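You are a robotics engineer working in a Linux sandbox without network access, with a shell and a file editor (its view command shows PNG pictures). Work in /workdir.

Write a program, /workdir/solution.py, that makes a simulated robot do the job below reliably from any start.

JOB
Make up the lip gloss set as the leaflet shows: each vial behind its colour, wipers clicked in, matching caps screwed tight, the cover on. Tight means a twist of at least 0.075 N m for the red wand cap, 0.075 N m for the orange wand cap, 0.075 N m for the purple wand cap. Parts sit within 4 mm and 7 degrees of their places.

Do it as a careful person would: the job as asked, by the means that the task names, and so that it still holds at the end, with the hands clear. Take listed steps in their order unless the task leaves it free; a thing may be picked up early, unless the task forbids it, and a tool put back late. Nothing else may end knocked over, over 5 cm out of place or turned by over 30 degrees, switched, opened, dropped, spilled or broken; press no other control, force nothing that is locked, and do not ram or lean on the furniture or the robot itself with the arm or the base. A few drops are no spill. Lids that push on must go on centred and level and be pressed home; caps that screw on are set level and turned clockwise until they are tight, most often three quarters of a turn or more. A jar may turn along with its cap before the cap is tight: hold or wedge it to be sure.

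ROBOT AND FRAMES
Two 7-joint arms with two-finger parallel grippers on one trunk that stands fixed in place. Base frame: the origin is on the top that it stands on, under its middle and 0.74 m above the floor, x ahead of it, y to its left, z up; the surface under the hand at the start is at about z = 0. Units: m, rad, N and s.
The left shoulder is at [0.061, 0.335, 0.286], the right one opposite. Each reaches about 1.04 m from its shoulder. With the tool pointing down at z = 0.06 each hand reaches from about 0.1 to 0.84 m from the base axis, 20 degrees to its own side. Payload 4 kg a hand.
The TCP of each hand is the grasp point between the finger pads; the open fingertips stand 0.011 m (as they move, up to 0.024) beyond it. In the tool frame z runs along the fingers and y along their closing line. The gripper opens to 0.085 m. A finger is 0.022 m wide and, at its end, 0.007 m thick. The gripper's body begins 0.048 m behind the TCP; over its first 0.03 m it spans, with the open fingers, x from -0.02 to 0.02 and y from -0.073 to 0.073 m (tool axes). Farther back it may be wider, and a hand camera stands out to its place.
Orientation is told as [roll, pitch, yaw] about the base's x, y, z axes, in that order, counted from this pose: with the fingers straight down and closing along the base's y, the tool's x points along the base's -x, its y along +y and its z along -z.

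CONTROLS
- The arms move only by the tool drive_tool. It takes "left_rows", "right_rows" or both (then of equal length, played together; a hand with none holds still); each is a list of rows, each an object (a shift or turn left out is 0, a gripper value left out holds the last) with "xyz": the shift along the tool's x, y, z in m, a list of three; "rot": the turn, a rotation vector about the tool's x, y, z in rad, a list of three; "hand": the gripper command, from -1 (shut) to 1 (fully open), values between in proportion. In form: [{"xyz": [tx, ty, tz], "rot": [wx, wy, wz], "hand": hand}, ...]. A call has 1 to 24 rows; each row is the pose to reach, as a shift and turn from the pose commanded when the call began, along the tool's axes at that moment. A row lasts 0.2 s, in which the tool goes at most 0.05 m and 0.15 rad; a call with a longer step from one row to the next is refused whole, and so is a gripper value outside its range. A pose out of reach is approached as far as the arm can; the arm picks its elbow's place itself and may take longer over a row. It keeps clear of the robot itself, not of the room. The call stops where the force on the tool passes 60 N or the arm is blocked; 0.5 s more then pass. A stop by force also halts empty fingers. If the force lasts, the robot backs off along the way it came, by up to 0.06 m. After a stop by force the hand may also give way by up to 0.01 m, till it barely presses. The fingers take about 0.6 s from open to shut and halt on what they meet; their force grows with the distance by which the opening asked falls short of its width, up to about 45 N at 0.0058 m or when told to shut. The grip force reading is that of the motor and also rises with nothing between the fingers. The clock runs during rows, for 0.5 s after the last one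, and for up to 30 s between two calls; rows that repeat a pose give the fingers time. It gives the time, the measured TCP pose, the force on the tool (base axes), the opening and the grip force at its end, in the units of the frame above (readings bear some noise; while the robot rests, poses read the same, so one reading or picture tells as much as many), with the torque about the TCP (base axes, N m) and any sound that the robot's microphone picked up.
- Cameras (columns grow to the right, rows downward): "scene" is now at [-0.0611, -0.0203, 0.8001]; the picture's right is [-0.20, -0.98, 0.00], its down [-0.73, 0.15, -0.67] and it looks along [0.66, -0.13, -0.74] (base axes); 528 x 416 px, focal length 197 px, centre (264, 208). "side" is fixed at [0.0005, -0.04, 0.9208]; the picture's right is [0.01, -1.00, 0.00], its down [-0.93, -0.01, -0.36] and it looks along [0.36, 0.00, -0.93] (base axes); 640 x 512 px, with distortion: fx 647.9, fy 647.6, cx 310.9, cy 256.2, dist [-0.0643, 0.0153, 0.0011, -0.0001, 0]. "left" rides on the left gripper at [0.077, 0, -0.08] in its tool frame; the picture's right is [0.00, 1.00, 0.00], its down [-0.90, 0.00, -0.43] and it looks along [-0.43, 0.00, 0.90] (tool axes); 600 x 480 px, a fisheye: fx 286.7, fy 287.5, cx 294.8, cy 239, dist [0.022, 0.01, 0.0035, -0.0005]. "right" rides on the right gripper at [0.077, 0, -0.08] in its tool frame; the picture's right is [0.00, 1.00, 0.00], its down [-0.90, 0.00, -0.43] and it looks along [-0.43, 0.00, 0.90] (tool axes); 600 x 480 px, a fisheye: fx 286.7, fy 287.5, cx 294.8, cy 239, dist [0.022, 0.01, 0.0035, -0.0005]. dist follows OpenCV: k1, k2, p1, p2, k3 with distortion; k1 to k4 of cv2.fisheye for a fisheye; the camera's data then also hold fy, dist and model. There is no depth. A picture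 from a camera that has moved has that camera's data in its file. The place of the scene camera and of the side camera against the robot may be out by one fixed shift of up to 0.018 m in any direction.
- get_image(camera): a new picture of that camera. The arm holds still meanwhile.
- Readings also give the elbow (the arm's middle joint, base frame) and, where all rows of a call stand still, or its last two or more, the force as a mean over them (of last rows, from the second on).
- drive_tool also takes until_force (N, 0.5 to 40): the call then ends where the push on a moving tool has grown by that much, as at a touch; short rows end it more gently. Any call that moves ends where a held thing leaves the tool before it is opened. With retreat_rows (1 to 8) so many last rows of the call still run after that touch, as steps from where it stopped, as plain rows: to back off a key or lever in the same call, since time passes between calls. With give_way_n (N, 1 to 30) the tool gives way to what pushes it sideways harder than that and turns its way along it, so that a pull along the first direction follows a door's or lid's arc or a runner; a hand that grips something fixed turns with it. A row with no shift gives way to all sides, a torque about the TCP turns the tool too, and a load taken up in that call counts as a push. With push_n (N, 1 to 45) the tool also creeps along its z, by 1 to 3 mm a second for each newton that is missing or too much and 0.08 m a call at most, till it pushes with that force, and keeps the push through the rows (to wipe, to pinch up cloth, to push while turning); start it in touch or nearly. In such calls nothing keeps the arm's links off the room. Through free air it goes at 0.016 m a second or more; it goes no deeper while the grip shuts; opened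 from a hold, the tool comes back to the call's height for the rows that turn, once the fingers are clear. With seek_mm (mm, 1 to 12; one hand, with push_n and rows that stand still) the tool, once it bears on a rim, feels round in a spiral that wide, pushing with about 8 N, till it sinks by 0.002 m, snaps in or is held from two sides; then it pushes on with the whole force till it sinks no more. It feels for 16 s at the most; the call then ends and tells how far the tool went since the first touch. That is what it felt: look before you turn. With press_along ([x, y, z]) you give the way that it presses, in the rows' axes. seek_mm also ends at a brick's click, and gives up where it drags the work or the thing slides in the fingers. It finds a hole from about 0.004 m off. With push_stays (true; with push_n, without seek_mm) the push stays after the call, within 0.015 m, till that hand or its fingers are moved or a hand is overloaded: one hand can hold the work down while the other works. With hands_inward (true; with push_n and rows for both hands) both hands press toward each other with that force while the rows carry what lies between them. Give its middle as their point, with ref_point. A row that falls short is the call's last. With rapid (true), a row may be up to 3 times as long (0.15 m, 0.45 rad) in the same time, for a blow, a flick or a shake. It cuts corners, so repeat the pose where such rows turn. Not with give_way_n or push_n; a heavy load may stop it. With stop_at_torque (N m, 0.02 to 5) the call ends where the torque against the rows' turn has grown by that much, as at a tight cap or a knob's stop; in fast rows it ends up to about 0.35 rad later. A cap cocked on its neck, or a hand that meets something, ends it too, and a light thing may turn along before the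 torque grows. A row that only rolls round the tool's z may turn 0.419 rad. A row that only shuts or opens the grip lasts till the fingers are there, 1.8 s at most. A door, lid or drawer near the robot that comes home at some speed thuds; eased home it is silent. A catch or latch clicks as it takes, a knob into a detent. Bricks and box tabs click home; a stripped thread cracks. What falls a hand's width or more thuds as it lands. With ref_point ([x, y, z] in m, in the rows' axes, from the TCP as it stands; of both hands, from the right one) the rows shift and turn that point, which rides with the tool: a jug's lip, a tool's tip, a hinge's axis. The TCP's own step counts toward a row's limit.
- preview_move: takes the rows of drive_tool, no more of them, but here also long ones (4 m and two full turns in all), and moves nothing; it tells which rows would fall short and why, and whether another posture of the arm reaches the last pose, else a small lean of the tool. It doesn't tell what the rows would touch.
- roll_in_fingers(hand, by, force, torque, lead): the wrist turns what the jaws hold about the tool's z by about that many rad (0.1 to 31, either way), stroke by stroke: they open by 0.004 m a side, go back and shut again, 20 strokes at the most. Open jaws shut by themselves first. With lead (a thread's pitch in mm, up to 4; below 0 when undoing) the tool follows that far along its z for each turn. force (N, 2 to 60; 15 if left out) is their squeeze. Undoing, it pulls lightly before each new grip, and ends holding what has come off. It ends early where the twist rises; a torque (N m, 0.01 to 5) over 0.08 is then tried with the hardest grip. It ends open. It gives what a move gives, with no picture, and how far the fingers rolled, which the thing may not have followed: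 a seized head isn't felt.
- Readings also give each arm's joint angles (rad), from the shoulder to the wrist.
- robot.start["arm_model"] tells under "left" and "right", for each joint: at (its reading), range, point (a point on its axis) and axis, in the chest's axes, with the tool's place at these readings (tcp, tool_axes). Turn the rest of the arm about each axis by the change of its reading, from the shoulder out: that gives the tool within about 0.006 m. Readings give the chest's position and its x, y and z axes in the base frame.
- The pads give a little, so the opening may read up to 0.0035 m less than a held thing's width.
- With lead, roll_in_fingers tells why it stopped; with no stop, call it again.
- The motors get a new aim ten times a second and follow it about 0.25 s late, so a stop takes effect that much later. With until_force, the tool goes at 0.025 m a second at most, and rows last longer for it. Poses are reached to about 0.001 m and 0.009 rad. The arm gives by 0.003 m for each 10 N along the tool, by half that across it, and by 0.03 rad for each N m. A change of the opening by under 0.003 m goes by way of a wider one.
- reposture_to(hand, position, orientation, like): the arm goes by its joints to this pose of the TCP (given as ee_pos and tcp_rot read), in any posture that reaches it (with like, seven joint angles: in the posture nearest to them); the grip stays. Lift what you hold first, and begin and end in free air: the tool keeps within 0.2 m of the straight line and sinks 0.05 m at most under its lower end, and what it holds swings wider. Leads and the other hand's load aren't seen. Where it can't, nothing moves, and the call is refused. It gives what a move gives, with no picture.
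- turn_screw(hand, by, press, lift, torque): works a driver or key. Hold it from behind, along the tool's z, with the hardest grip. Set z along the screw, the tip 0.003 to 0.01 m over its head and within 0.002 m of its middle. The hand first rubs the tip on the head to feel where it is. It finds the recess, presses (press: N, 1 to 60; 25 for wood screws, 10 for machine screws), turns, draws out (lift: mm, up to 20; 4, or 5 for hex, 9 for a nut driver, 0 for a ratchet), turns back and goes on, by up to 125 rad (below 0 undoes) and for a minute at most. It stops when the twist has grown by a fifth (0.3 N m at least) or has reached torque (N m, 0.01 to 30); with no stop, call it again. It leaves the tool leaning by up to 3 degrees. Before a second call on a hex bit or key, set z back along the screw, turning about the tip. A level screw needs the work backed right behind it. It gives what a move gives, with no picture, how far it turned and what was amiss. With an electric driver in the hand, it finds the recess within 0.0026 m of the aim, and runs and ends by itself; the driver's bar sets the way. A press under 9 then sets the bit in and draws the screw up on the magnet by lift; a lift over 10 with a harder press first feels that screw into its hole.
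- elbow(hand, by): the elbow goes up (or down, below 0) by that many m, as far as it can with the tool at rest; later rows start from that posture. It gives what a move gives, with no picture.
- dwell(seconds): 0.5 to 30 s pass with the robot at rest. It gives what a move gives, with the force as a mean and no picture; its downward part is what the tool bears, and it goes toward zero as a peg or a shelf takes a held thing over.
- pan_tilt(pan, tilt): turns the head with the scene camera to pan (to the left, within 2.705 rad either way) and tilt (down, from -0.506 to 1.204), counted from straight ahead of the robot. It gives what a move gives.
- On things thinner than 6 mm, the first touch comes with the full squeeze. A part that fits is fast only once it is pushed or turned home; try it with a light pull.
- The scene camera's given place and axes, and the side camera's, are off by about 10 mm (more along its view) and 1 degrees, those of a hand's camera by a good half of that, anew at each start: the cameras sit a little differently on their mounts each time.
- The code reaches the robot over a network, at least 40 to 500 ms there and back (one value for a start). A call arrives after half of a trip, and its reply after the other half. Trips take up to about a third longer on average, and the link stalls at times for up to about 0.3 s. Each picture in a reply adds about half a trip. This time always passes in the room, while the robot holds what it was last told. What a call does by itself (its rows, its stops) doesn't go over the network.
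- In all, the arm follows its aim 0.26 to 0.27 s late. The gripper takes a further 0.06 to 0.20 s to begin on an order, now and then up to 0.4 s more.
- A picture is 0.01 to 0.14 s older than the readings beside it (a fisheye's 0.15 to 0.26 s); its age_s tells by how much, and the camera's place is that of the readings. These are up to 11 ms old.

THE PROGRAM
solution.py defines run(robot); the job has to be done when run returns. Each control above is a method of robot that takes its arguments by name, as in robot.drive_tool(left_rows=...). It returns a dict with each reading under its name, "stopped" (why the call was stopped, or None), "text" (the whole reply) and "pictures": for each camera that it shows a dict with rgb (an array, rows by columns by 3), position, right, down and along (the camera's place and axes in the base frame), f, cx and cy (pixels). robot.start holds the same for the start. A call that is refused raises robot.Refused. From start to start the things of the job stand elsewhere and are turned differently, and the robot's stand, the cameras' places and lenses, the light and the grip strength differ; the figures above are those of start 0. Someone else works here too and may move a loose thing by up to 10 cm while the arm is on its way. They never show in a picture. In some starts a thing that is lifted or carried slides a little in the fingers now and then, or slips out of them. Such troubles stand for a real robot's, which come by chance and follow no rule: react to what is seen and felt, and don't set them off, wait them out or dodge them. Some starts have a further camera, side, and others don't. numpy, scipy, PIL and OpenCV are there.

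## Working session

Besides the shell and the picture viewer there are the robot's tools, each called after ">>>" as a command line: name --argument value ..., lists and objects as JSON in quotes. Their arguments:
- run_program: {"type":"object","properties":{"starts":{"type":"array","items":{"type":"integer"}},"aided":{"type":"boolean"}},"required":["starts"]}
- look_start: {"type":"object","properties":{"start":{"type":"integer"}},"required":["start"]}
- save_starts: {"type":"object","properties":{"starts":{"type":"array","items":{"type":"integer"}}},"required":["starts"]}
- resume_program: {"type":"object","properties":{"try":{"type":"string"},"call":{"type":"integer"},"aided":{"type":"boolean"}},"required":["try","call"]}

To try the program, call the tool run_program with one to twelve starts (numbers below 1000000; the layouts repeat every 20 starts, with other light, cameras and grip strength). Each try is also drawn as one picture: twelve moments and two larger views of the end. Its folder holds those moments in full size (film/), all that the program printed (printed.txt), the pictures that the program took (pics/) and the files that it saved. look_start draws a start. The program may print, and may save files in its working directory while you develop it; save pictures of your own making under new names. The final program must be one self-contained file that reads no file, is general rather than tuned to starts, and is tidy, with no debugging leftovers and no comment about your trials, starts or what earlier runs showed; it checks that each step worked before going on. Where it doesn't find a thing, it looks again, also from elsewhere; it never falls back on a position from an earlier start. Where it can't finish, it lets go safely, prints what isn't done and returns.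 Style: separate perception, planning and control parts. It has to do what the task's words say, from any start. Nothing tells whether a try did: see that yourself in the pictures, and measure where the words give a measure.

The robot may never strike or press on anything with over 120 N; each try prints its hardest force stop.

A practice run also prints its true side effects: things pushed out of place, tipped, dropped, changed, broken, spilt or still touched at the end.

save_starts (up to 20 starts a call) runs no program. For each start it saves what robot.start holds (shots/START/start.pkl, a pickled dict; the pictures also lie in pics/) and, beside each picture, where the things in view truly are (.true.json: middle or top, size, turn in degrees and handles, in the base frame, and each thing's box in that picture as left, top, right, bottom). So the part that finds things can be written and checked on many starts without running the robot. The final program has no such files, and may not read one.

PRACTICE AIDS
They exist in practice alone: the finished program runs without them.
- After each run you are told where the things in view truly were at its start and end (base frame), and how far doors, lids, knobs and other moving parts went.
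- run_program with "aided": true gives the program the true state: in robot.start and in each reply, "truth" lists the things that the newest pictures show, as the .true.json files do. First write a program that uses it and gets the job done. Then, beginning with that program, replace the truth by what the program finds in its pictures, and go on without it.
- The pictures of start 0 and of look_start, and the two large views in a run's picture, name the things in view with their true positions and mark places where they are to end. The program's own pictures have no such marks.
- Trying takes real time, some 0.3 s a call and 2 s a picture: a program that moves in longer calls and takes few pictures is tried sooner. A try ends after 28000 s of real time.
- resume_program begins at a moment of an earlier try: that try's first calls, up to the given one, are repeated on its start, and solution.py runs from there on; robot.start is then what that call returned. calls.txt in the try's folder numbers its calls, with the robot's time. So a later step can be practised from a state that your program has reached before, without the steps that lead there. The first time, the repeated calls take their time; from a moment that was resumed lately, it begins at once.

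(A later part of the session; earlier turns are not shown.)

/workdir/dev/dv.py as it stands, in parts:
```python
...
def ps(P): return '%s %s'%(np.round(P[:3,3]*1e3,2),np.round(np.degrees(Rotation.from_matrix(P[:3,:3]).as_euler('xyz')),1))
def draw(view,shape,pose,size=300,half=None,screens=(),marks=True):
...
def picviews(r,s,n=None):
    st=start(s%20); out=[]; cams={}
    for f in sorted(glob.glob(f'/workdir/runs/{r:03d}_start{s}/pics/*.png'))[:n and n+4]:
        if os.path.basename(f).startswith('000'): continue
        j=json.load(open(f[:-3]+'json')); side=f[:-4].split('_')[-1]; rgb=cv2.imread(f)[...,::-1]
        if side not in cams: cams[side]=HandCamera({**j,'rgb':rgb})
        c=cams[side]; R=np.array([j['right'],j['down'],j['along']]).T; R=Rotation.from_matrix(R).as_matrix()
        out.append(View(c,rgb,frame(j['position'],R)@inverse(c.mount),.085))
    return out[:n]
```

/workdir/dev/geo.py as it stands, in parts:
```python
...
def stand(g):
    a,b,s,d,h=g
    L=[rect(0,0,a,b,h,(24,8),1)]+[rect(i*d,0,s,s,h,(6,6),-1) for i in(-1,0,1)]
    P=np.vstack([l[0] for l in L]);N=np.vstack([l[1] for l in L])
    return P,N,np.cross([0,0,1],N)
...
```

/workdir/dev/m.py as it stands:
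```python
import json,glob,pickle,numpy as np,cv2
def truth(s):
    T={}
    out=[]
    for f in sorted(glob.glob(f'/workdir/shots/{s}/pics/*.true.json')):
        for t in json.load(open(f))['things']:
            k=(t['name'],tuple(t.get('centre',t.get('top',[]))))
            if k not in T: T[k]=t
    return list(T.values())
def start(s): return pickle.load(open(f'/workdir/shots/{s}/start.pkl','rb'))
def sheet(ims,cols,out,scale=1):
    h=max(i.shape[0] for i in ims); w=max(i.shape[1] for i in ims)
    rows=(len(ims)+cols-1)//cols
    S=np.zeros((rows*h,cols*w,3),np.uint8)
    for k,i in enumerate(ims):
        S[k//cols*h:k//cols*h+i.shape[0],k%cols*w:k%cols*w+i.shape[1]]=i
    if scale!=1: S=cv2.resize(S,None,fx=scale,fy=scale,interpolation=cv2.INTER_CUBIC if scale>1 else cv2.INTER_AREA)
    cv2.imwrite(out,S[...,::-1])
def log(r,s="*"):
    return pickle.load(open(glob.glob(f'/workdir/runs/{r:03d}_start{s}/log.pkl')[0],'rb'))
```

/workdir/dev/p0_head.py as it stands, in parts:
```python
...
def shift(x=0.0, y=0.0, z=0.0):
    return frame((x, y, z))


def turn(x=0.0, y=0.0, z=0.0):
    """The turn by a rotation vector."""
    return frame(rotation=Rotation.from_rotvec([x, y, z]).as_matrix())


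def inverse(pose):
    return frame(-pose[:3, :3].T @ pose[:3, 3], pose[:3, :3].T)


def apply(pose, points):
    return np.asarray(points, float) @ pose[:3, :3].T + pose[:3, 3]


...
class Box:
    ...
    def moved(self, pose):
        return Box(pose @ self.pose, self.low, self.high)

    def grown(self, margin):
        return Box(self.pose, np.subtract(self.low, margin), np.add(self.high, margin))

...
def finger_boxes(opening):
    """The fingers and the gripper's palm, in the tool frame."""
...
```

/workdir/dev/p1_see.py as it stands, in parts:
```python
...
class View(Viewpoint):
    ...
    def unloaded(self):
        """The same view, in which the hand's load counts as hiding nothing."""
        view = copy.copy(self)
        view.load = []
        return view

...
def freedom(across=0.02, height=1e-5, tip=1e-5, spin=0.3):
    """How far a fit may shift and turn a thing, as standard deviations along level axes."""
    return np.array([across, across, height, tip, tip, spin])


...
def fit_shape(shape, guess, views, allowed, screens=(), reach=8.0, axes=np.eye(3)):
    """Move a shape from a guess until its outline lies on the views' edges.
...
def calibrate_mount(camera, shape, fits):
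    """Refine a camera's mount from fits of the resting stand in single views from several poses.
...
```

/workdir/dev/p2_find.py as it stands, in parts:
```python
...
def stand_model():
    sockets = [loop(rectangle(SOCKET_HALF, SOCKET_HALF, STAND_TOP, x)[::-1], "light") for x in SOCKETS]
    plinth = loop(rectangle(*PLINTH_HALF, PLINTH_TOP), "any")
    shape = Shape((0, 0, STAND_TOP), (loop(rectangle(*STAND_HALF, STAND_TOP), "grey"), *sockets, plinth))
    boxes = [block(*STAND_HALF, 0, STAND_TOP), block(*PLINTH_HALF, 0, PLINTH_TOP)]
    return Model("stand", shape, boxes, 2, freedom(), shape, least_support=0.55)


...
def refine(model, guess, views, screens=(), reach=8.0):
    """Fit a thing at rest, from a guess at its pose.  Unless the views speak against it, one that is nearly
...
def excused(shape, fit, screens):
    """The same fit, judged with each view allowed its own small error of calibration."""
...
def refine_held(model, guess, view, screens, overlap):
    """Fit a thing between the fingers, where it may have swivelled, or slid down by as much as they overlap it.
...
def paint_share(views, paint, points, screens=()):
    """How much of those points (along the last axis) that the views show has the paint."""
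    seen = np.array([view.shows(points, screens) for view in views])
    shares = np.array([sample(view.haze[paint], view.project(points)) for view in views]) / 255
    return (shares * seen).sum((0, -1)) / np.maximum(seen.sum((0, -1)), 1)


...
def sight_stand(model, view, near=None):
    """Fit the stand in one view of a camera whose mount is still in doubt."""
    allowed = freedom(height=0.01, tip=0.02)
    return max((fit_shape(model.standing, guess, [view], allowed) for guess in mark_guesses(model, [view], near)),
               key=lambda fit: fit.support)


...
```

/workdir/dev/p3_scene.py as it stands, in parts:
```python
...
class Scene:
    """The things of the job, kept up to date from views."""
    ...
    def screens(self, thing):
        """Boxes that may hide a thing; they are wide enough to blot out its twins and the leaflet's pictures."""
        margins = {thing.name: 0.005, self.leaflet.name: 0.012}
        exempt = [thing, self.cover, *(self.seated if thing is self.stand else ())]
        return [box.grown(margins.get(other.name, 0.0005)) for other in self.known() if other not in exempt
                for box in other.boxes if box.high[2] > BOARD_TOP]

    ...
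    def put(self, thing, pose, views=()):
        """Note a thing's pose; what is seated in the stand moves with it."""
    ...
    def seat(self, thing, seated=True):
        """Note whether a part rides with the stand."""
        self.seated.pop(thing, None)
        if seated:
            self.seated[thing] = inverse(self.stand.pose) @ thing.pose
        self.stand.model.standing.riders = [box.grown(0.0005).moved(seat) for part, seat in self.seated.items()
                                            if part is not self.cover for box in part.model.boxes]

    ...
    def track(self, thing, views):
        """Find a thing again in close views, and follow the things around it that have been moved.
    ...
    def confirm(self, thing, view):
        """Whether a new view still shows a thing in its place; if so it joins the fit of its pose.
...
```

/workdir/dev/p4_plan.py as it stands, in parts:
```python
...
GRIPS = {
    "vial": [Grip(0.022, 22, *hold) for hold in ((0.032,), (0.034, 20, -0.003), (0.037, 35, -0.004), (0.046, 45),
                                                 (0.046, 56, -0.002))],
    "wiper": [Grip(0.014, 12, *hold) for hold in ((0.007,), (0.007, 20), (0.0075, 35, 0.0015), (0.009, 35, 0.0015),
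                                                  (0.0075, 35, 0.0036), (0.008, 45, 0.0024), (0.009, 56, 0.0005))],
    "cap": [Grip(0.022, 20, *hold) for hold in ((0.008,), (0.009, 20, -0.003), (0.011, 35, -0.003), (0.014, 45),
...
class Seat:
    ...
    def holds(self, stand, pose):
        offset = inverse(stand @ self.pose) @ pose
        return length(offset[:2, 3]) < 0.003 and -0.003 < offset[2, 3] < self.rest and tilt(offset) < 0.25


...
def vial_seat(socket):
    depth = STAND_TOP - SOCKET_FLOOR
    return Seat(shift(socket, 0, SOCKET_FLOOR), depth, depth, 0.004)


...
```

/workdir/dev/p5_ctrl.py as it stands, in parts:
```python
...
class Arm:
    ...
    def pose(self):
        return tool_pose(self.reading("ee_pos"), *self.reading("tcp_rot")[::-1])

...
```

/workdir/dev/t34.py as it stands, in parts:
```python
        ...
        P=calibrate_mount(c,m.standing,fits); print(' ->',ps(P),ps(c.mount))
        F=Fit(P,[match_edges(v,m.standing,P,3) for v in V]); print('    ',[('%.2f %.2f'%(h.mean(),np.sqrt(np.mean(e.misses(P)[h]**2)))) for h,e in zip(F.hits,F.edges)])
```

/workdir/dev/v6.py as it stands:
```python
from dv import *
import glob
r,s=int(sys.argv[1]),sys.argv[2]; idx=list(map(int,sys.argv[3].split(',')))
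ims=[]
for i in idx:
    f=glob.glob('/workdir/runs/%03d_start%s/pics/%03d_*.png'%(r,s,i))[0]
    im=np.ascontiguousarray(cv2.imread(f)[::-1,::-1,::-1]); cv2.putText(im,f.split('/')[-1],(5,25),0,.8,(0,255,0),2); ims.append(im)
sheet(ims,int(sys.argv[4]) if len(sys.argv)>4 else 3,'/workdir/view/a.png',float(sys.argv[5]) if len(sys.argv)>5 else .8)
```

View /workdir/view/a.png

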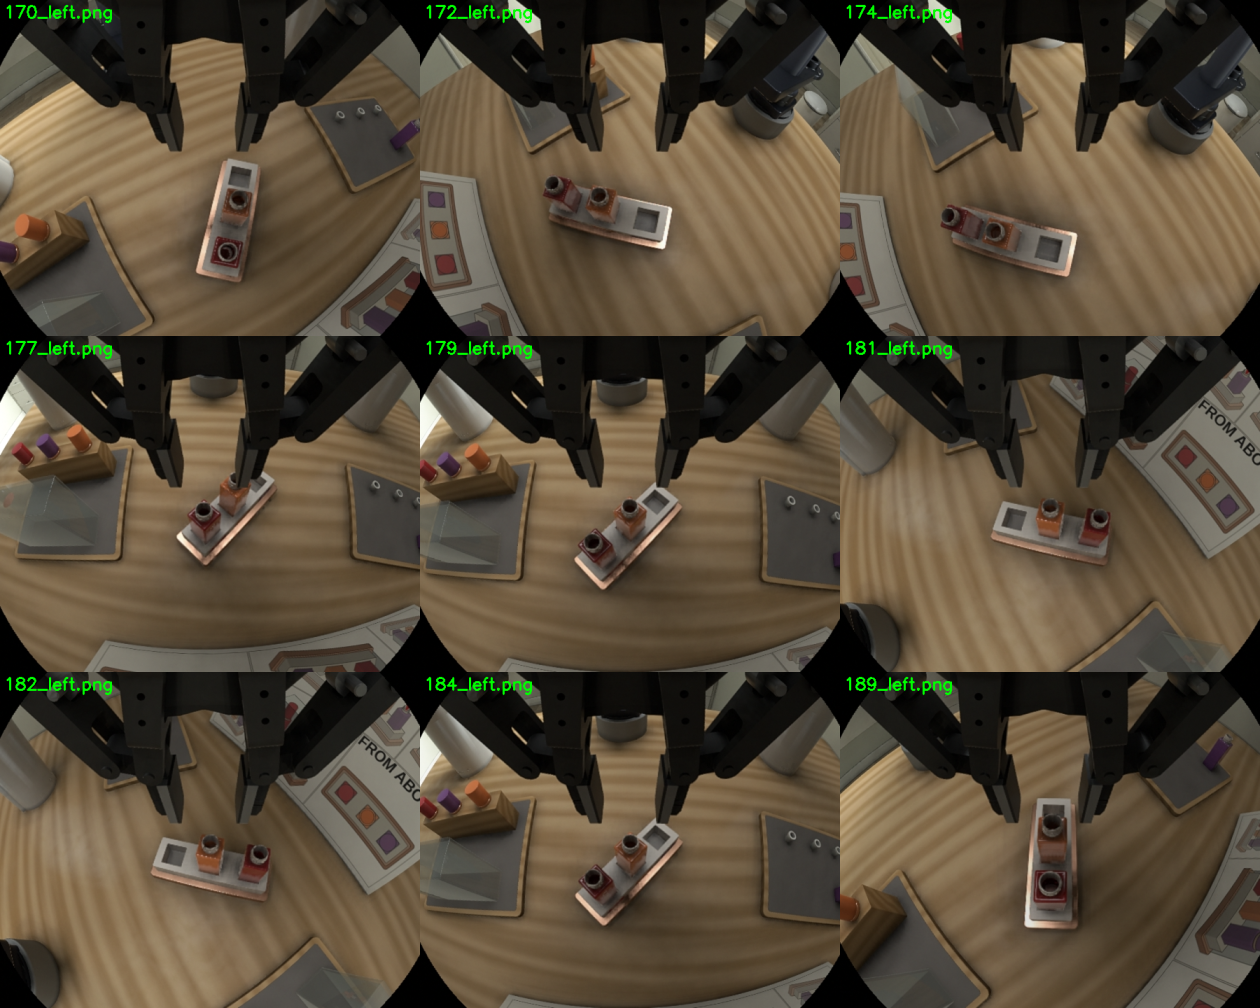

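```bash
cd /workdir/dev && grep -n "class Seat" -A62 p4_plan.py; cat > t41.py <<'EOF'
from dv import *
r,s=30,71
V=picviews(r,s)
names=[int(os.path.basename(f)[:3]) for f in sorted(glob.glob(f'/workdir/runs/{r:03d}_start{s}/pics/*.png')) if not os.path.basename(f).startswith('000')]
P=dict(zip(names,V))
m=stand_model()
W=[P[k] for k in (51,54,56,59,61)]
fits=[sight_stand(m,v) for v in W]
print([f.support for f in fits]); st=calibrate_mount(W[0].camera,m.standing,fits); print(ps(st),ps(W[0].camera.mount))
for k in names:
    if k>=170: P[k].opening=.033; P[k].hand=[b.grown(.0005).moved(P[k].tool) for b in finger_boxes(.033)]
pickle.dump({k:(v.rgb,v.tool,v.opening) for k,v in P.items() if 51<=k<=250},open('/tmp/p71.pkl','wb'))
sc=Scene(); T=shift(.293,.023)@turn(z=np.radians(137)); sc.leaflet.pose=shift(.45,.093)
sc.stand.last_axis=T[:3,0]; sc.put(sc.stand,T)
red=sc.vials['red']; sc.put(red,T@vial_seat(-.042).pose); sc.seat(red); print(ps(red.pose))
o=sc.vials['orange']
ims=[]
for pair in ((170,172),(179,181),(182,184),(220,222),(270,272),(313,315)):
    vs=[P[k] for k in pair]
    sc.put(sc.stand,T); sc.put(o,T@vial_seat(0).pose)
    f=refine(o.model,o.pose,vs,sc.screens(o)); g=excused(o.model.standing,f,sc.screens(o))
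    print(pair,'fit',ps(inverse(T)@f.pose),'%.2f %.2f'%(f.support,g.support),g.witnesses, paint_share(vs,'orange',apply(f.pose,o.model.patches[0][1])))
    ims+=[draw(v,o.model.standing,T@vial_seat(0).pose,screens=sc.screens(o)) for v in vs]
    print('  ',sc.track(o,vs),ps(inverse(T)@sc.stand.pose),ps(inverse(T)@o.pose), vial_seat(0).holds(sc.stand.pose,o.pose))
sheet(ims,4,'/workdir/view/a.png',1)
EOF
python3 t41.py
```

```text
238:class Seat:
239-    """Where a part ends, in the stand's frame, and three heights above that place: the one where it
240-    enters, the one where the close fit begins, and the highest at which it may be let go.
241-    It is set down with the given force."""
242-    pose: np.ndarray
243-    entry: float
244-    catch: float
245-    rest: float
246-    force: float = 4.0
247-
248-    def holds(self, stand, pose):
249-        offset = inverse(stand @ self.pose) @ pose
250-        return length(offset[:2, 3]) < 0.003 and -0.003 < offset[2, 3] < self.rest and tilt(offset) < 0.25
251-
252-
253-OPEN_SEAT = Seat(np.eye(4), 0.004, 0.004, 0.03)
254-
255-
256-def vial_seat(socket):
257-    depth = STAND_TOP - SOCKET_FLOOR
258-    return Seat(shift(socket, 0, SOCKET_FLOOR), depth, depth, 0.004)
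259-
260-
261-def wiper_seat(socket):
262-    depth = VIAL_HEIGHT - WIPER_SEAT
263-    return Seat(shift(socket, 0, SOCKET_FLOOR + WIPER_SEAT), depth, depth, 0.009)
264-
265-
266-def cap_seat(socket):
267-    depth = WIPER_SEAT + WIPER_HEIGHT - CAP_SEAT
268-    return Seat(shift(socket, 0, SOCKET_FLOOR + CAP_SEAT), depth + WAND_LENGTH, depth, CAP_RESTING - CAP_SEAT + 0.0025)
269-
270-
271-def cover_seat():
272-    caps_top = SOCKET_FLOOR + CAP_SEAT + CAP_HEIGHT
273-    return Seat(shift(z=PLINTH_TOP), caps_top - PLINTH_TOP, STAND_TOP - PLINTH_TOP, 0.004, force=10)
274-
275-
276-def equivalents(model, pose):
277-    """The poses in which a thing is the same as in this one; for a round thing, two have y level."""
278-    if model.symmetry > 4:
279-        pose = shift(*pose[:3, 3]) @ turn(z=fall_line(pose)) @ turn(y=tilt(pose))
280-    return [pose @ spin for spin in spins(model.symmetry)]
281-
282-
283-def between_pads(held):
284-    """A thing's pose in the tool frame once the pads have centred it and squared it to themselves."""
285-    squared = shift(held[0, 3], 0, held[2, 3]) @ turn(y=np.arctan2(held[0, 2], held[2, 2]))
286-    return max((squared @ spin for spin in spins(4)), key=lambda pose: pose[:3, 0] @ held[:3, 0])
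287-
288-
289-def all_grips(model):
290-    return GRIPS[model.kind] + PINCHES.get(model.kind, [])
291-
292-
293-def points_down(tool):
294-    return tool[2, 2] < -0.5 and abs(tool[2, 1]) < 0.6
295-
296-
297-def turning(model, picks, attitude):
298-    """Those picks with which the hand still points down once the thing is turned to an attitude."""
299-    poses = equivalents(model, attitude)
300-    return [pick for pick in picks if any(points_down(pose @ inverse(pick.held)) for pose in poses)]
[np.float64(0.9082278481012658), np.float64(0.8726591760299626), np.float64(0.9242424242424242), np.float64(0.9931506849315068), np.float64(0.9837662337662337)]
[306.39  20.68   0.  ] [ -0.    0.  133.8] [ 71.92  -3.27 -83.  ] [-26.    0.2  89.7]
[323.72  -5.64  13.  ] [  0.   0. 137.]
(170, 172) fit [ 0.86 -0.64 13.67] [-0.   0.   0.5] 0.84 0.86 2 0.6602941176470588
   True [ 1.03 -0.42  0.  ] [0.  0.  0.4] [ 0.86 -0.64 13.67] [-0.   0.   0.5] True
(179, 181) fit [ 0.52 -0.3  13.28] [-0.  -0.   0.7] 0.79 0.79 2 0.6879901960784314
   True [ 0.41 -0.35  0.  ] [0.  0.  0.2] [ 0.52 -0.3  13.28] [-0.  -0.   0.7] True
(182, 184) fit [ 0.68 -0.5  12.74] [-0.   0.   1.4] 0.81 0.80 2 0.6949754901960785
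   True [ 0.42 -0.45  0.  ] [0.  0.  0.2] [ 0.68 -0.5  12.74] [-0.   0.   1.4] True
(220, 222) fit [ 0.62 -0.44 12.81] [0.  0.  0.2] 0.86 0.84 2 0.6360294117647058
   True [ 0.45 -0.25  0.  ] [0.  0.  0.4] [ 0.62 -0.44 12.81] [0.  0.  0.2] True
(270, 272) fit [ 0.44 -0.43 13.12] [ 0.  -0.   0.5] 0.84 0.83 2 0.6377450980392156
   True [ 0.41 -0.31  0.  ] [0.  0.  0.3] [ 0.44 -0.43 13.12] [ 0.  -0.   0.5] True
(313, 315) fit [ 0.47  0.09 12.65] [-0.   0.   0.7] 0.82 0.82 2 0.6193627450980392
   True [ 0.53 -0.35  0.  ] [0.  0.  0.5] [ 0.47  0.09 12.65] [-0.   0.   0.7] True
```

View /workdir/view/a.png

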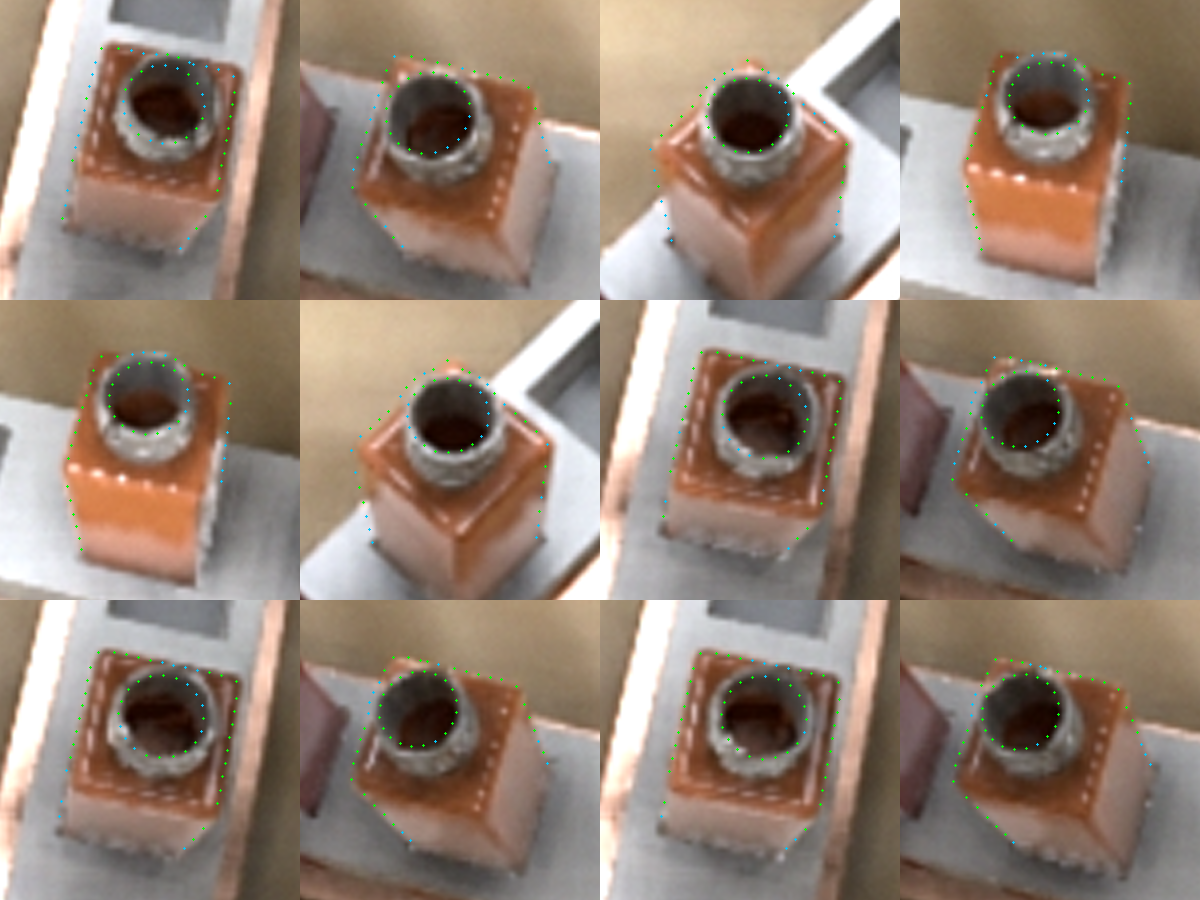

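```bash
cd /workdir/dev && cat > t42.py <<'EOF'
from dv import *
r,s=30,71
V=picviews(r,s)
names=[int(os.path.basename(f)[:3]) for f in sorted(glob.glob(f'/workdir/runs/{r:03d}_start{s}/pics/*.png')) if not os.path.basename(f).startswith('000')]
P=dict(zip(names,V))
m=stand_model()
W=[P[k] for k in (51,54,56,59,61)]
fits=[sight_stand(m,v) for v in W]
st=calibrate_mount(W[0].camera,m.standing,fits)
sc=Scene(); sc.leaflet.pose=shift(.45,.093); sc.stand.last_axis=st[:3,0]; sc.put(sc.stand,st,W)
red=sc.vials['red']; o=sc.vials['orange']
def setv(k,op,held=None):
    v=P[k]; v.opening=op; v.hand=[b.grown(.0005).moved(v.tool) for b in finger_boxes(op)]
    if held is not None: v.load=[b.moved(v.tool@held) for b in o.model.boxes]
    return v
H=shift(z=.056)@turn(y=np.pi)
print(GRIPS['vial'][:2])
sc.put(red,st@vial_seat(-.042).pose); sc.seat(red)
ims=[]
def best(vs):
    fs=[refine(sc.stand.model,sc.stand.pose@shift(dx,dy),vs,sc.screens(sc.stand)) for dx in np.arange(-.012,.0121,.004) for dy in (-.004,0,.004)]
    f=max(fs,key=lambda f:f.support); return 'best %s %.2f'%(ps(inverse(sc.stand.pose)@f.pose),f.support)
def sup(vs):
    f=fit_shape(sc.stand.model.standing,sc.stand.pose,vs,freedom(0.0003,0.0003,spin=0.003),sc.screens(sc.stand),2); return '%.2f/%d'%(f.support,len(np.concatenate(f.hits)))
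for k in (85,115,122,(125,128),131,157):
    if isinstance(k,tuple):
        vs=[setv(j,.022,H) for j in k]; print(k,sup(vs),best(vs)); print('   track',sc.track(sc.stand,vs),ps(sc.stand.pose))
    else:
        v=setv(k,.022,H); f=refine_held(o.model if k>85 else red.model,v.tool@H,v.unloaded(),sc.screens(o),.004+.02); print(k,'held',ps(inverse(v.tool@H)@f.pose),'%.2f'%f.support)
        vs=[v]; print(k,sup(vs),best(vs)); print('   confirm',sc.confirm(sc.stand,v),ps(sc.stand.pose))
        ims.append(draw(v.unloaded(),o.model.bare,f.pose))
    ims+=[draw(v,sc.stand.model.standing,sc.stand.pose) for v in vs]
vs=[setv(j,.033) for j in (170,172)]; print(sup(vs),best(vs))
ims+=[draw(v,sc.stand.model.standing,sc.stand.pose) for v in vs]
sheet(ims,5,'/workdir/view/a.png',1)
EOF
python3 t42.py
```

```text
[Grip(width=0.022, force=22, height=0.032, lean=0.0, shy=0.0, yaw=0.0, twist=0.0, aside=0.0, play=0.015, offset=0.0), Grip(width=0.022, force=22, height=0.034, lean=20, shy=-0.003, yaw=0.0, twist=0.0, aside=0.0, play=0.015, offset=0.0)]
85 held [0.02 0.   1.66] [-0. -0. -0.] 0.81
85 0.78/116 best [ 0.02  0.29 -0.  ] [ 0.  -0.  -0.3] 0.76
   confirm True [306.41  20.64   0.  ] [  0.    0.  133.8]
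115 held [-0.01 -0.05  0.36] [-0.  0.  0.] 0.48
115 0.66/188 best [ 0.31  0.28 -0.  ] [-0.  -0.   0.4] 0.65
   confirm True [306.38  20.68   0.  ] [  0.    0.  133.9]
122 held [ 0.   -0.04  1.16] [ 0. -0.  0.] 0.62
122 0.41/187 best [ 1.81  7.29 -0.  ] [-0.  -0.   3.4] 0.69
   confirm True [306.41  20.71   0.  ] [  0.    0.  133.8]
(125, 128) 0.46/516 best [1.09 7.37 0.  ] [-0.  -0.   3.6] 0.88
   track True [300.32  16.4    0.  ] [  0.    0.  137.4]
131 held [ 0.02 -0.06 -0.31] [-0. -0.  0.] 0.54
131 0.63/188 best [ 0.59  0.21 -0.  ] [-0.  -0.   0.5] 0.63
   confirm True [300.17  16.55   0.  ] [  0.    0.  137.5]
157 held [0.04 0.02 0.31] [ 0. -0. -0.] 0.92
157 0.75/196 best [ 0.36  0.02 -0.  ] [-0.  -0.   0.1] 0.73
   confirm True [300.08  16.64   0.  ] [  0.    0.  137.5]
0.54/572 best [10.47 -0.3   0.  ] [ 0.  -0.  -0.2] 0.65
```

View /workdir/view/a.png

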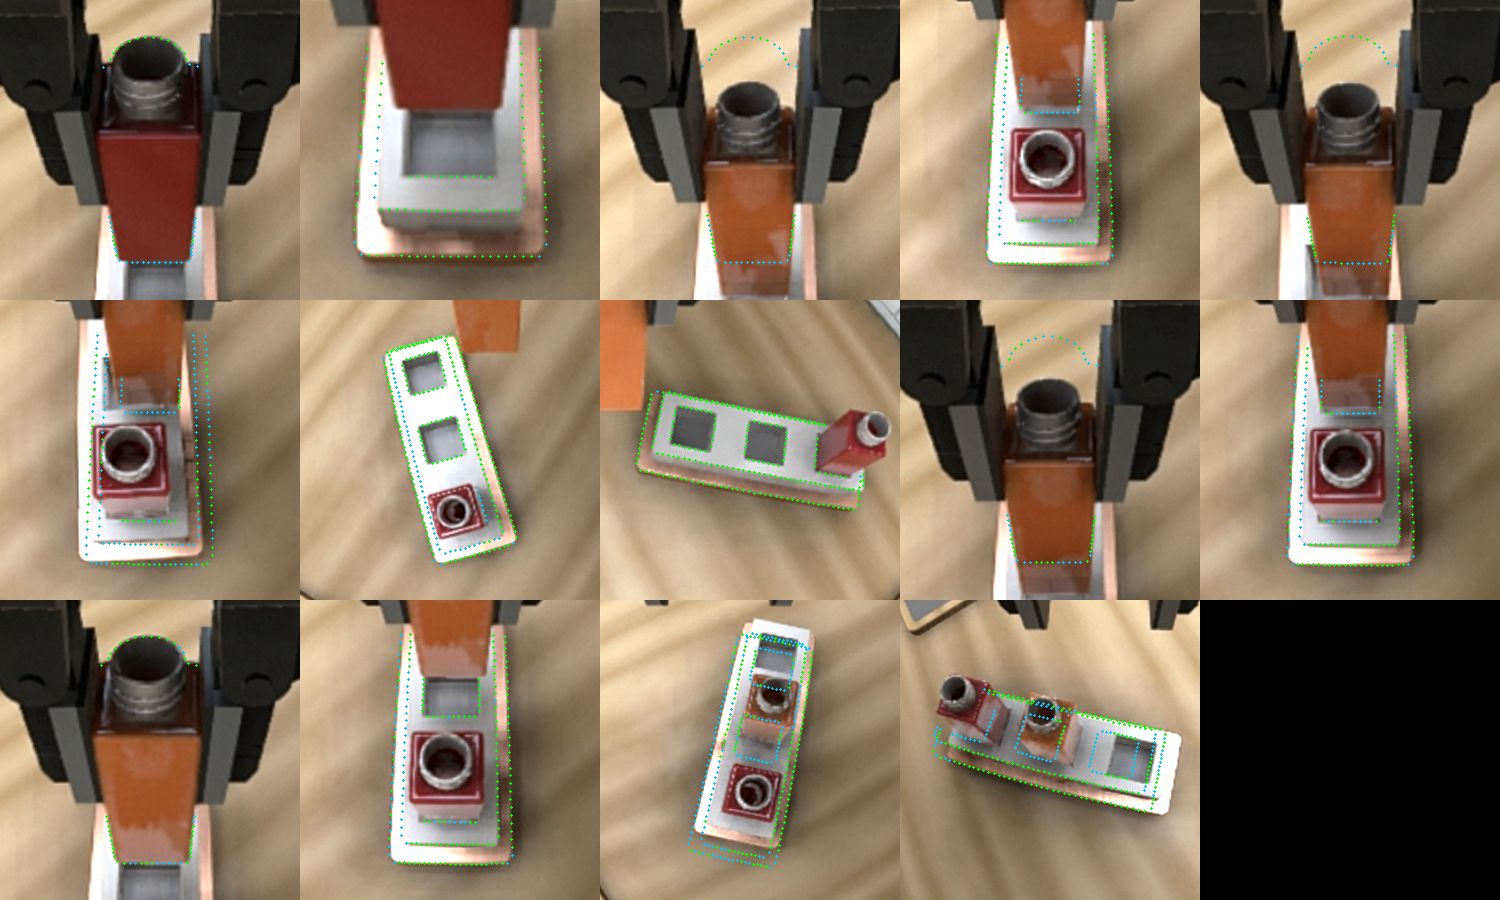

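```bash
cd /workdir/runs/030_start75; paste -d' ' <(grep get_image calls.txt | awk '{print "c"$1"@"int($2)}') <(ls pics | grep png | grep -v ^000 | sort -n | sed 's/.png//;s/_left/L/;s/_right/R/') | tr '\n' ';' | cut -c1-3600; echo; awk '$1>=385 && $1<=470 {printf "%s:%d:%s ",$1,$2,substr($4,1,5)}' calls.txt
```

```text
c5@23 007L;c7@27 009L;c9@30 012L;c11@32 014L;c13@36 017L;c15@39 019L;c17@45 022R;c19@49 024R;c21@52 027R;c23@54 029R;c25@58 032R;c27@61 034R;c29@87 037R;c31@91 039R;c33@97 042R;c35@101 044R;c37@106 047R;c40@120 051L;c42@124 054L;c44@129 056L;c46@132 059L;c48@138 061L;c50@171 064L;c52@177 066L;c56@186 071L;c63@206 080L;c71@222 089L;c73@228 091L;c75@239 094L;c77@244 096L;c81@251 100L;c89@268 109L;c95@282 116L;c97@287 119L;c99@292 121L;c101@298 123L;c105@304 128L;c116@326 140L;c122@339 147L;c124@344 149L;c126@351 151L;c128@363 154L;c132@377 158L;c143@395 170L;c153@410 181L;c155@413 183L;c159@420 187L;c164@433 193L;c166@440 195L;c170@452 200L;c179@469 209L;c185@480 216L;c187@482 218L;c191@489 222L;c196@503 228L;c198@510 230L;c202@521 234L;c221@561 255L;c223@569 257L;c225@580 259L;c227@592 262L;c229@601 264L;c233@621 268L;c251@664 288L;c253@673 290L;c255@679 292L;c259@696 297L;c263@708 301L;c265@718 303L;c267@724 305L;c271@744 310L;c287@786 327L;c289@795 329L;c291@801 331L;c295@817 335L;c306@845 347L;c316@864 358L;c318@870 360L;c322@877 364L;c328@893 370R;c330@898 372R;c334@904 376R;c342@920 385R;c353@940 396R;c355@946 398R;c359@953 402R;c384@1039 428R;c386@1045 430R;c388@1048 432R;c390@1056 434R;c394@1064 438R;c401@1079 446R;c414@1117 459R;c416@1123 461R;c417@1125 462R;c419@1127 465R;c421@1132 467R;c423@1138 469R;c425@1145 471R;c427@1153 473R;c429@1159 475R;c431@1167 477R;c433@1182 479R;c435@1189 482R;c437@1198 484R;c439@1203 486R;c441@1209 488R;c443@1216 490R;c445@1224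 492R;c449@1247 496R;c458@1261 506R;c460@1268 508R;c462@1272 510R;c467@1293 515L;c475@1305 523L;c477@1312 525L;c479@1317 527L;c483@1333 532L;c490@1345 539L;c492@1352 541L;c494@1357 543L;c499@1383 548R;c510@1413 560R;c512@1419 562R;c514@1428 564R;c518@1443 568R;c530@1470 581R;c542@1494 594R;c564@1545 616R;c566@1551 618R;c568@1556 621R;c572@1575 625R;c581@1599 635R;c598@1632 652R;c600@1639 655R;c602@1642 657R;c604@1647 659R;c606@1651 661R;c608@1657 663R;c610@1664 665R;c612@1672 667R;c614@1680 669R;c616@1691 671R;c618@1706 673R;c620@1722 675R;c623@1737 679L;c625@1745 681L;c627@1752 683L;c629@1767 685L;c631@1776 687L;c633@1786 689L;c635@1792 691L;c637@1800 693L;c640@1811 696R;c642@1818 698R;c644@1825 700R;c646@1835 703R;c648@1845 705R;c650@1853 707R;c652@1865 709R;c655@1876 712L;c657@1883 714L;c659@1890 716L;c662@1904 719L;c665@1910 722L;c668@1921 725R;c671@1936 729R;c673@1941 731R;c675@1958 733R;c677@1964 735R;c679@1968 737R;c681@1971 739R;c683@1975 741R;c685@1980 743R;c687@1988 745R;c690@1996 748L;c692@2003 750L;c694@2009 752L;c696@2012 754L;c698@2018 756L;c700@2022 758L;c702@2027 760L;c704@2035 762L;c706@2042 765L;c708@2060 767L;c709@2062 768L;c711@2067 770L;c714@2079 773L;c717@2091 776L;c719@2097 778L;c722@2104 781R;c725@2115 784L;c727@2117 786L;c729@2121 788L;c731@2130 790L;c733@2136 792L;c735@2142 794L;c737@2150 797L;c739@2161 799L;c741@2168 801L;c743@2180 803L;c745@2186 805L;c747@2195 807L;c750@2208 810R;c752@2218 812R;c754@2224 814R;c756@2230 816R;c760@2243 820L;c762@2251 822L;c764@2259 824L;c766@2267 827L;c767@2273 828L;c769@2280 830L;c771@2288 832L;c773@2296 834L;c775@2299 836L;c777@2306 838L;c780@2316 841R;c782@2322 843R;c784@2330 845R;c787@2344 848R;c789@2351 850R;c791@2357 852R;c793@2368 854R;c795@2371 856R;c797@2375 858R;c799@2377 860R;c801@2382 862R;c804@2390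 866L;c806@2395 868L;c808@2400 870L;c810@2405 872L;c812@2408 874L;c814@2413 876L;c817@2421 879L;c820@2436 882L;c822@2439 884L;c824@2442 886L;c826@2445 888L;c828@2447 890L;c831@2460 893R;c834@2469 896L;c836@2471 898L;c838@2475 900L;c840@2481 902L;c842@2489 904L;c844@2508 906L;c846@2514 909L;c848@2532 911L;c850

385:1044:repos 386:1045:get_i 387:1048:repos 388:1048:get_i 389:1056:repos 390:1056:get_i 391:1061:repos 392:1062:drive 393:1064:drive 394:1064:get_i 395:1068:drive 396:1069:drive 397:1071:drive 398:1073:drive 399:1077:repos 400:1079:drive 401:1079:get_i 402:1083:drive 403:1084:drive 404:1088:drive 405:1089:drive 406:1090:drive 407:1091:drive 408:1092:drive 409:1095:drive 410:1112:drive 411:1114:drive 412:1116:drive 413:1117:repos 414:1117:get_i 415:1123:repos 416:1123:get_i 417:1125:get_i 418:1127:repos 419:1127:get_i 420:1132:repos 421:1132:get_i 422:1138:repos 423:1138:get_i 424:1145:repos 425:1145:get_i 426:1152:repos 427:1153:get_i 428:1158:repos 429:1159:get_i 430:1167:repos 431:1167:get_i 432:1182:repos 433:1182:get_i 434:1189:repos 435:1189:get_i 436:1197:repos 437:1198:get_i 438:1203:repos 439:1203:get_i 440:1209:repos 441:1209:get_i 442:1216:repos 443:1216:get_i 444:1223:repos 445:1224:get_i 446:1241:repos 447:1242:drive 448:1247:drive 449:1247:get_i 450:1250:drive 451:1251:drive 452:1252:drive 453:1253:drive 454:1254:drive 455:1256:drive 456:1259:drive 457:1261:repos 458:1261:get_i 459:1268:repos 460:1268:get_i 461:1272:repos 462:1272:get_i 463:1283:repos 464:1287:repos 465:1288:drive 466:1293:drive 467:1293:get_i 468:1295:drive 469:1297:drive 470:1298:drive 
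```

```bash
cd /workdir/dev && python3 v6.py 30 75 438,446,459,461,490,492,496,506,508,515,523,525 4 .62
```

```text
(no output)
```

View /workdir/view/a.png

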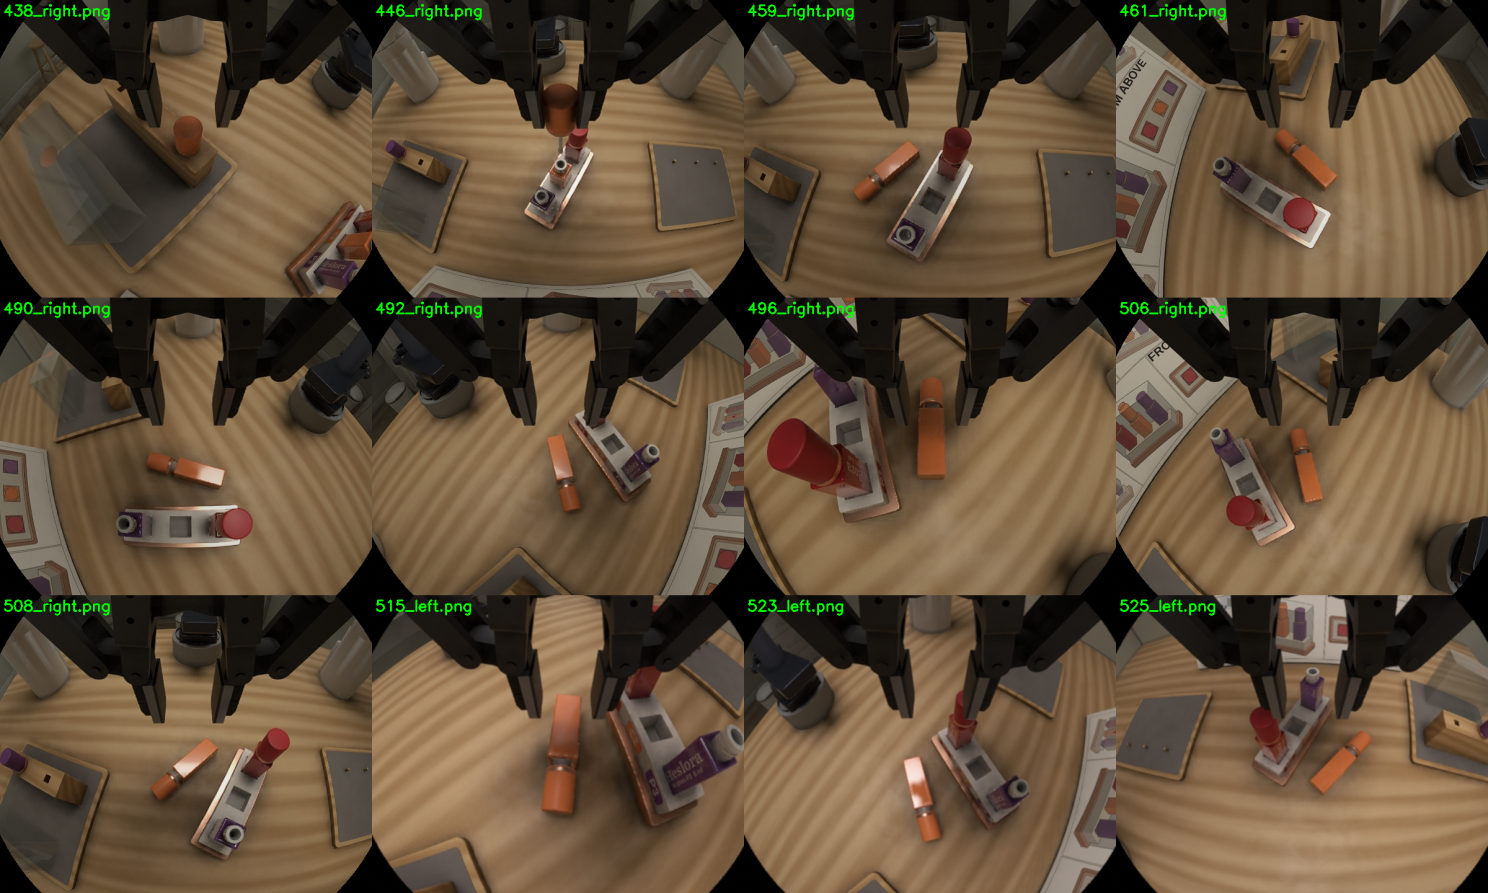

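```bash
cd /workdir && cat > dev/probe.py <<'EOF'
def run(robot):
    s = robot.start
    print('\n'.join(l for l in s['text'].split('\n') if not l.startswith(('chest', 'head', 'truth')) and 'joint' not in l and 'elbow' not in l and l.startswith(('right', 'went', 'stop', 'sound', 'felt')) or not l.startswith(('left', 'right', 'chest', 'head', 'truth'))))
    r = robot.get_image(camera='right')
    robot.get_image(camera='scene')
    for t in r.get('truth') or []:
        if 'orange' in t['name'] or 'stand' in t['name']:
            print(t['name'], t['centre'], t['yaw'], t['tilt'])
EOF
cp dev/probe.py solution.py
```

```text
(no output)
```

>>> resume_program --try "030_start75" --call 409 --aided true

```text
start 75: the program ran to its end; ended at 1096 s after 2 calls; force stops 0; side effects: gs orange cap is still touched; picture: runs/032_start75/film.png
truly, at the start (base frame, m): gloss stand middle [0.298, 0.039, 0.015], turned -29.0 degrees; red gloss vial middle [0.345, 0.293, 0.044], turned -93.0 degrees; orange gloss vial middle [0.342, 0.238, 0.044], turned -93.0 degrees; purple gloss vial middle [0.328, 0.343, 0.044], turned -15.0 degrees; clear cover middle [0.37, -0.255, 0.058], turned -104.0 degrees; white wiper middle [0.275, 0.352, 0.017], turned -93.0 degrees; red wand cap middle [0.265, -0.286, 0.055], turned -104.0 degrees; white wiper middle [0.272, 0.297, 0.017], turned -93.0 degrees; orange wand cap middle [0.291, -0.179, 0.055], turned -104.0 degrees; white wiper middle [0.284, 0.238, 0.017], turned 161.0 degrees; purple wand cap middle [0.278, -0.232, 0.055], turned -104.0 degrees; gloss set leaflet middle [0.549, 0.044, 0.133], turned -91.0 degrees; wand board middle [0.322, -0.243, 0.032], turned -104.0 degrees; vial board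 middle [0.31, 0.295, 0.009], turned -93.0 degrees
truly, at the end (base frame, m): gloss stand middle [0.298, 0.039, 0.015], turned -29.0 degrees; red gloss vial middle [0.261, 0.06, 0.048], turned -31.0 degrees; orange gloss vial middle [0.298, 0.039, 0.048], turned -119.0 degrees; purple gloss vial middle [0.335, 0.019, 0.048], turned -29.0 degrees; clear cover middle [0.37, -0.255, 0.058], turned -104.0 degrees; white wiper middle [0.335, 0.019, 0.078], turned 173.0 degrees; red wand cap middle [0.261, 0.06, 0.063], turned -106.0 degrees; white wiper middle [0.298, 0.039, 0.078], turned -125.0 degrees; orange wand cap middle [0.299, 0.039, 0.075], turned -134.0 degrees; white wiper middle [0.261, 0.06, 0.078], turned 161.0 degrees; purple wand cap middle [0.278, -0.232, 0.055], turned -104.0 degrees; vial board middle [0.309, 0.295, 0.009], turned -93.0 degrees; gloss set leaflet middle [0.55, 0.044, 0.133], turned -91.0 degrees; wand board middle [0.322, -0.243, 0.032], turned -104.0 degrees
clock: 1095.0
right_ee_pos: [0.2995, 0.0387, 0.1182]
right_tcp_rot: [0.002, 0.0, -3.141]
right_force: [-1.0, 1.0, 1.0]
right_ft_torque: [0.03, 0.04, 0.0]
right_gripper_width: 0.0221
right_gripper_force: 23.1
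stopped in row 8 (right hand): the force on the tool changed by as much as was asked; the commanded pose now lies on the row's line, as far along as the tool got
gloss stand [0.298, 0.039, 0.015] -29.0 0
orange gloss vial [0.298, 0.039, 0.048] -119.0 0
orange wand cap [0.299, 0.039, 0.075] -134.0 0
```

>>> resume_program --try "030_start75" --call 410 --aided true

```text
start 75: the program ran to its end; ended at 1113 s after 2 calls; force stops 0; side effects: gs orange cap is still touched; picture: runs/033_start75/film.png
truly, at the start (base frame, m): gloss stand middle [0.298, 0.039, 0.015], turned -29.0 degrees; red gloss vial middle [0.345, 0.293, 0.044], turned -93.0 degrees; orange gloss vial middle [0.342, 0.238, 0.044], turned -93.0 degrees; purple gloss vial middle [0.328, 0.343, 0.044], turned -15.0 degrees; clear cover middle [0.37, -0.255, 0.058], turned -104.0 degrees; white wiper middle [0.275, 0.352, 0.017], turned -93.0 degrees; red wand cap middle [0.265, -0.286, 0.055], turned -104.0 degrees; white wiper middle [0.272, 0.297, 0.017], turned -93.0 degrees; orange wand cap middle [0.291, -0.179, 0.055], turned -104.0 degrees; white wiper middle [0.284, 0.238, 0.017], turned 161.0 degrees; purple wand cap middle [0.278, -0.232, 0.055], turned -104.0 degrees; gloss set leaflet middle [0.549, 0.044, 0.133], turned -91.0 degrees; wand board middle [0.322, -0.243, 0.032], turned -104.0 degrees; vial board middle [0.31, 0.295, 0.009], turned -93.0 degrees
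truly, at the end (base frame, m): gloss stand middle [0.298, 0.039, 0.015], turned -29.0 degrees; red gloss vial middle [0.261, 0.06, 0.048], turned -31.0 degrees; orange gloss vial middle [0.297, 0.038, 0.048], turned -119.0 degrees; purple gloss vial middle [0.335, 0.019, 0.048], turned -29.0 degrees; clear cover middle [0.37, -0.255, 0.058], turned -104.0 degrees; white wiper middle [0.334, 0.019, 0.078], turned 173.0 degrees; red wand cap middle [0.261, 0.06, 0.063], turned -106.0 degrees; orange wand cap middle [0.296, 0.037, 0.07], turned -136.0 degrees; purple wand cap middle [0.278, -0.232, 0.055], turned -104.0 degrees; vial board middle [0.309, 0.295, 0.009], turned -93.0 degrees; gloss set leaflet middle [0.55, 0.044, 0.133], turned -91.0 degrees; wand board middle [0.322, -0.243, 0.032], turned -104.0 degrees
clock: 1112.9
right_ee_pos: [0.2958, 0.0356, 0.1103]
right_tcp_rot: [-0.019, 0.014, 3.138]
right_force: [3.3, 4.8, 5.3]
right_mean force: [-0.02, 0.78, 5.55]
right_ft_torque: [0.24, -0.14, 0.0]
right_gripper_width: 0.0224
right_gripper_force: 24.1
the right tool went since the first touch: [-0.0037, -0.0032, -0.002]
gloss stand [0.298, 0.039, 0.015] -29.0 0
orange gloss vial [0.297, 0.038, 0.048] -119.0 4
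orange wand cap [0.296, 0.037, 0.07] -136.0 3
```

>>> resume_program --try "030_start75" --call 411 --aided true

```text
start 75: the program ran to its end; ended at 1115 s after 2 calls; force stops 0; side effects: none; picture: runs/034_start75/film.png
truly, at the start (base frame, m): gloss stand middle [0.298, 0.039, 0.015], turned -29.0 degrees; red gloss vial middle [0.345, 0.293, 0.044], turned -93.0 degrees; orange gloss vial middle [0.342, 0.238, 0.044], turned -93.0 degrees; purple gloss vial middle [0.328, 0.343, 0.044], turned -15.0 degrees; clear cover middle [0.37, -0.255, 0.058], turned -104.0 degrees; white wiper middle [0.275, 0.352, 0.017], turned -93.0 degrees; red wand cap middle [0.265, -0.286, 0.055], turned -104.0 degrees; white wiper middle [0.272, 0.297, 0.017], turned -93.0 degrees; orange wand cap middle [0.291, -0.179, 0.055], turned -104.0 degrees; white wiper middle [0.284, 0.238, 0.017], turned 161.0 degrees; purple wand cap middle [0.278, -0.232, 0.055], turned -104.0 degrees; gloss set leaflet middle [0.549, 0.044, 0.133], turned -91.0 degrees; wand board middle [0.322, -0.243, 0.032], turned -104.0 degrees; vial board middle [0.31, 0.295, 0.009], turned -93.0 degrees
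truly, at the end (base frame, m): gloss stand middle [0.298, 0.039, 0.015], turned -29.0 degrees; red gloss vial middle [0.261, 0.06, 0.048], turned -31.0 degrees; orange gloss vial middle [0.298, 0.04, 0.048], turned -119.0 degrees; purple gloss vial middle [0.335, 0.019, 0.048], turned -29.0 degrees; clear cover middle [0.37, -0.255, 0.058], turned -104.0 degrees; white wiper middle [0.335, 0.019, 0.078], turned 173.0 degrees; red wand cap middle [0.261, 0.06, 0.063], turned -106.0 degrees; orange wand cap middle [0.298, 0.04, 0.069], turned -136.0 degrees; purple wand cap middle [0.278, -0.232, 0.055], turned -104.0 degrees; vial board middle [0.309, 0.295, 0.009], turned -93.0 degrees; gloss set leaflet middle [0.55, 0.044, 0.133], turned -91.0 degrees; wand board middle [0.322, -0.243, 0.032], turned -104.0 degrees
clock: 1114.4
right_ee_pos: [0.2957, 0.0355, 0.11]
right_tcp_rot: [-0.019, 0.013, 3.136]
right_force: [0.4, 0.8, 0.0]
right_mean force: [0.19, 0.18, 0.19]
right_ft_torque: [-0.03, 0.03, 0.02]
right_gripper_width: 0.0332
right_gripper_force: 0.1
gloss stand [0.298, 0.039, 0.015] -29.0 0
orange gloss vial [0.298, 0.04, 0.048] -119.0 0
orange wand cap [0.298, 0.04, 0.069] -136.0 0
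```

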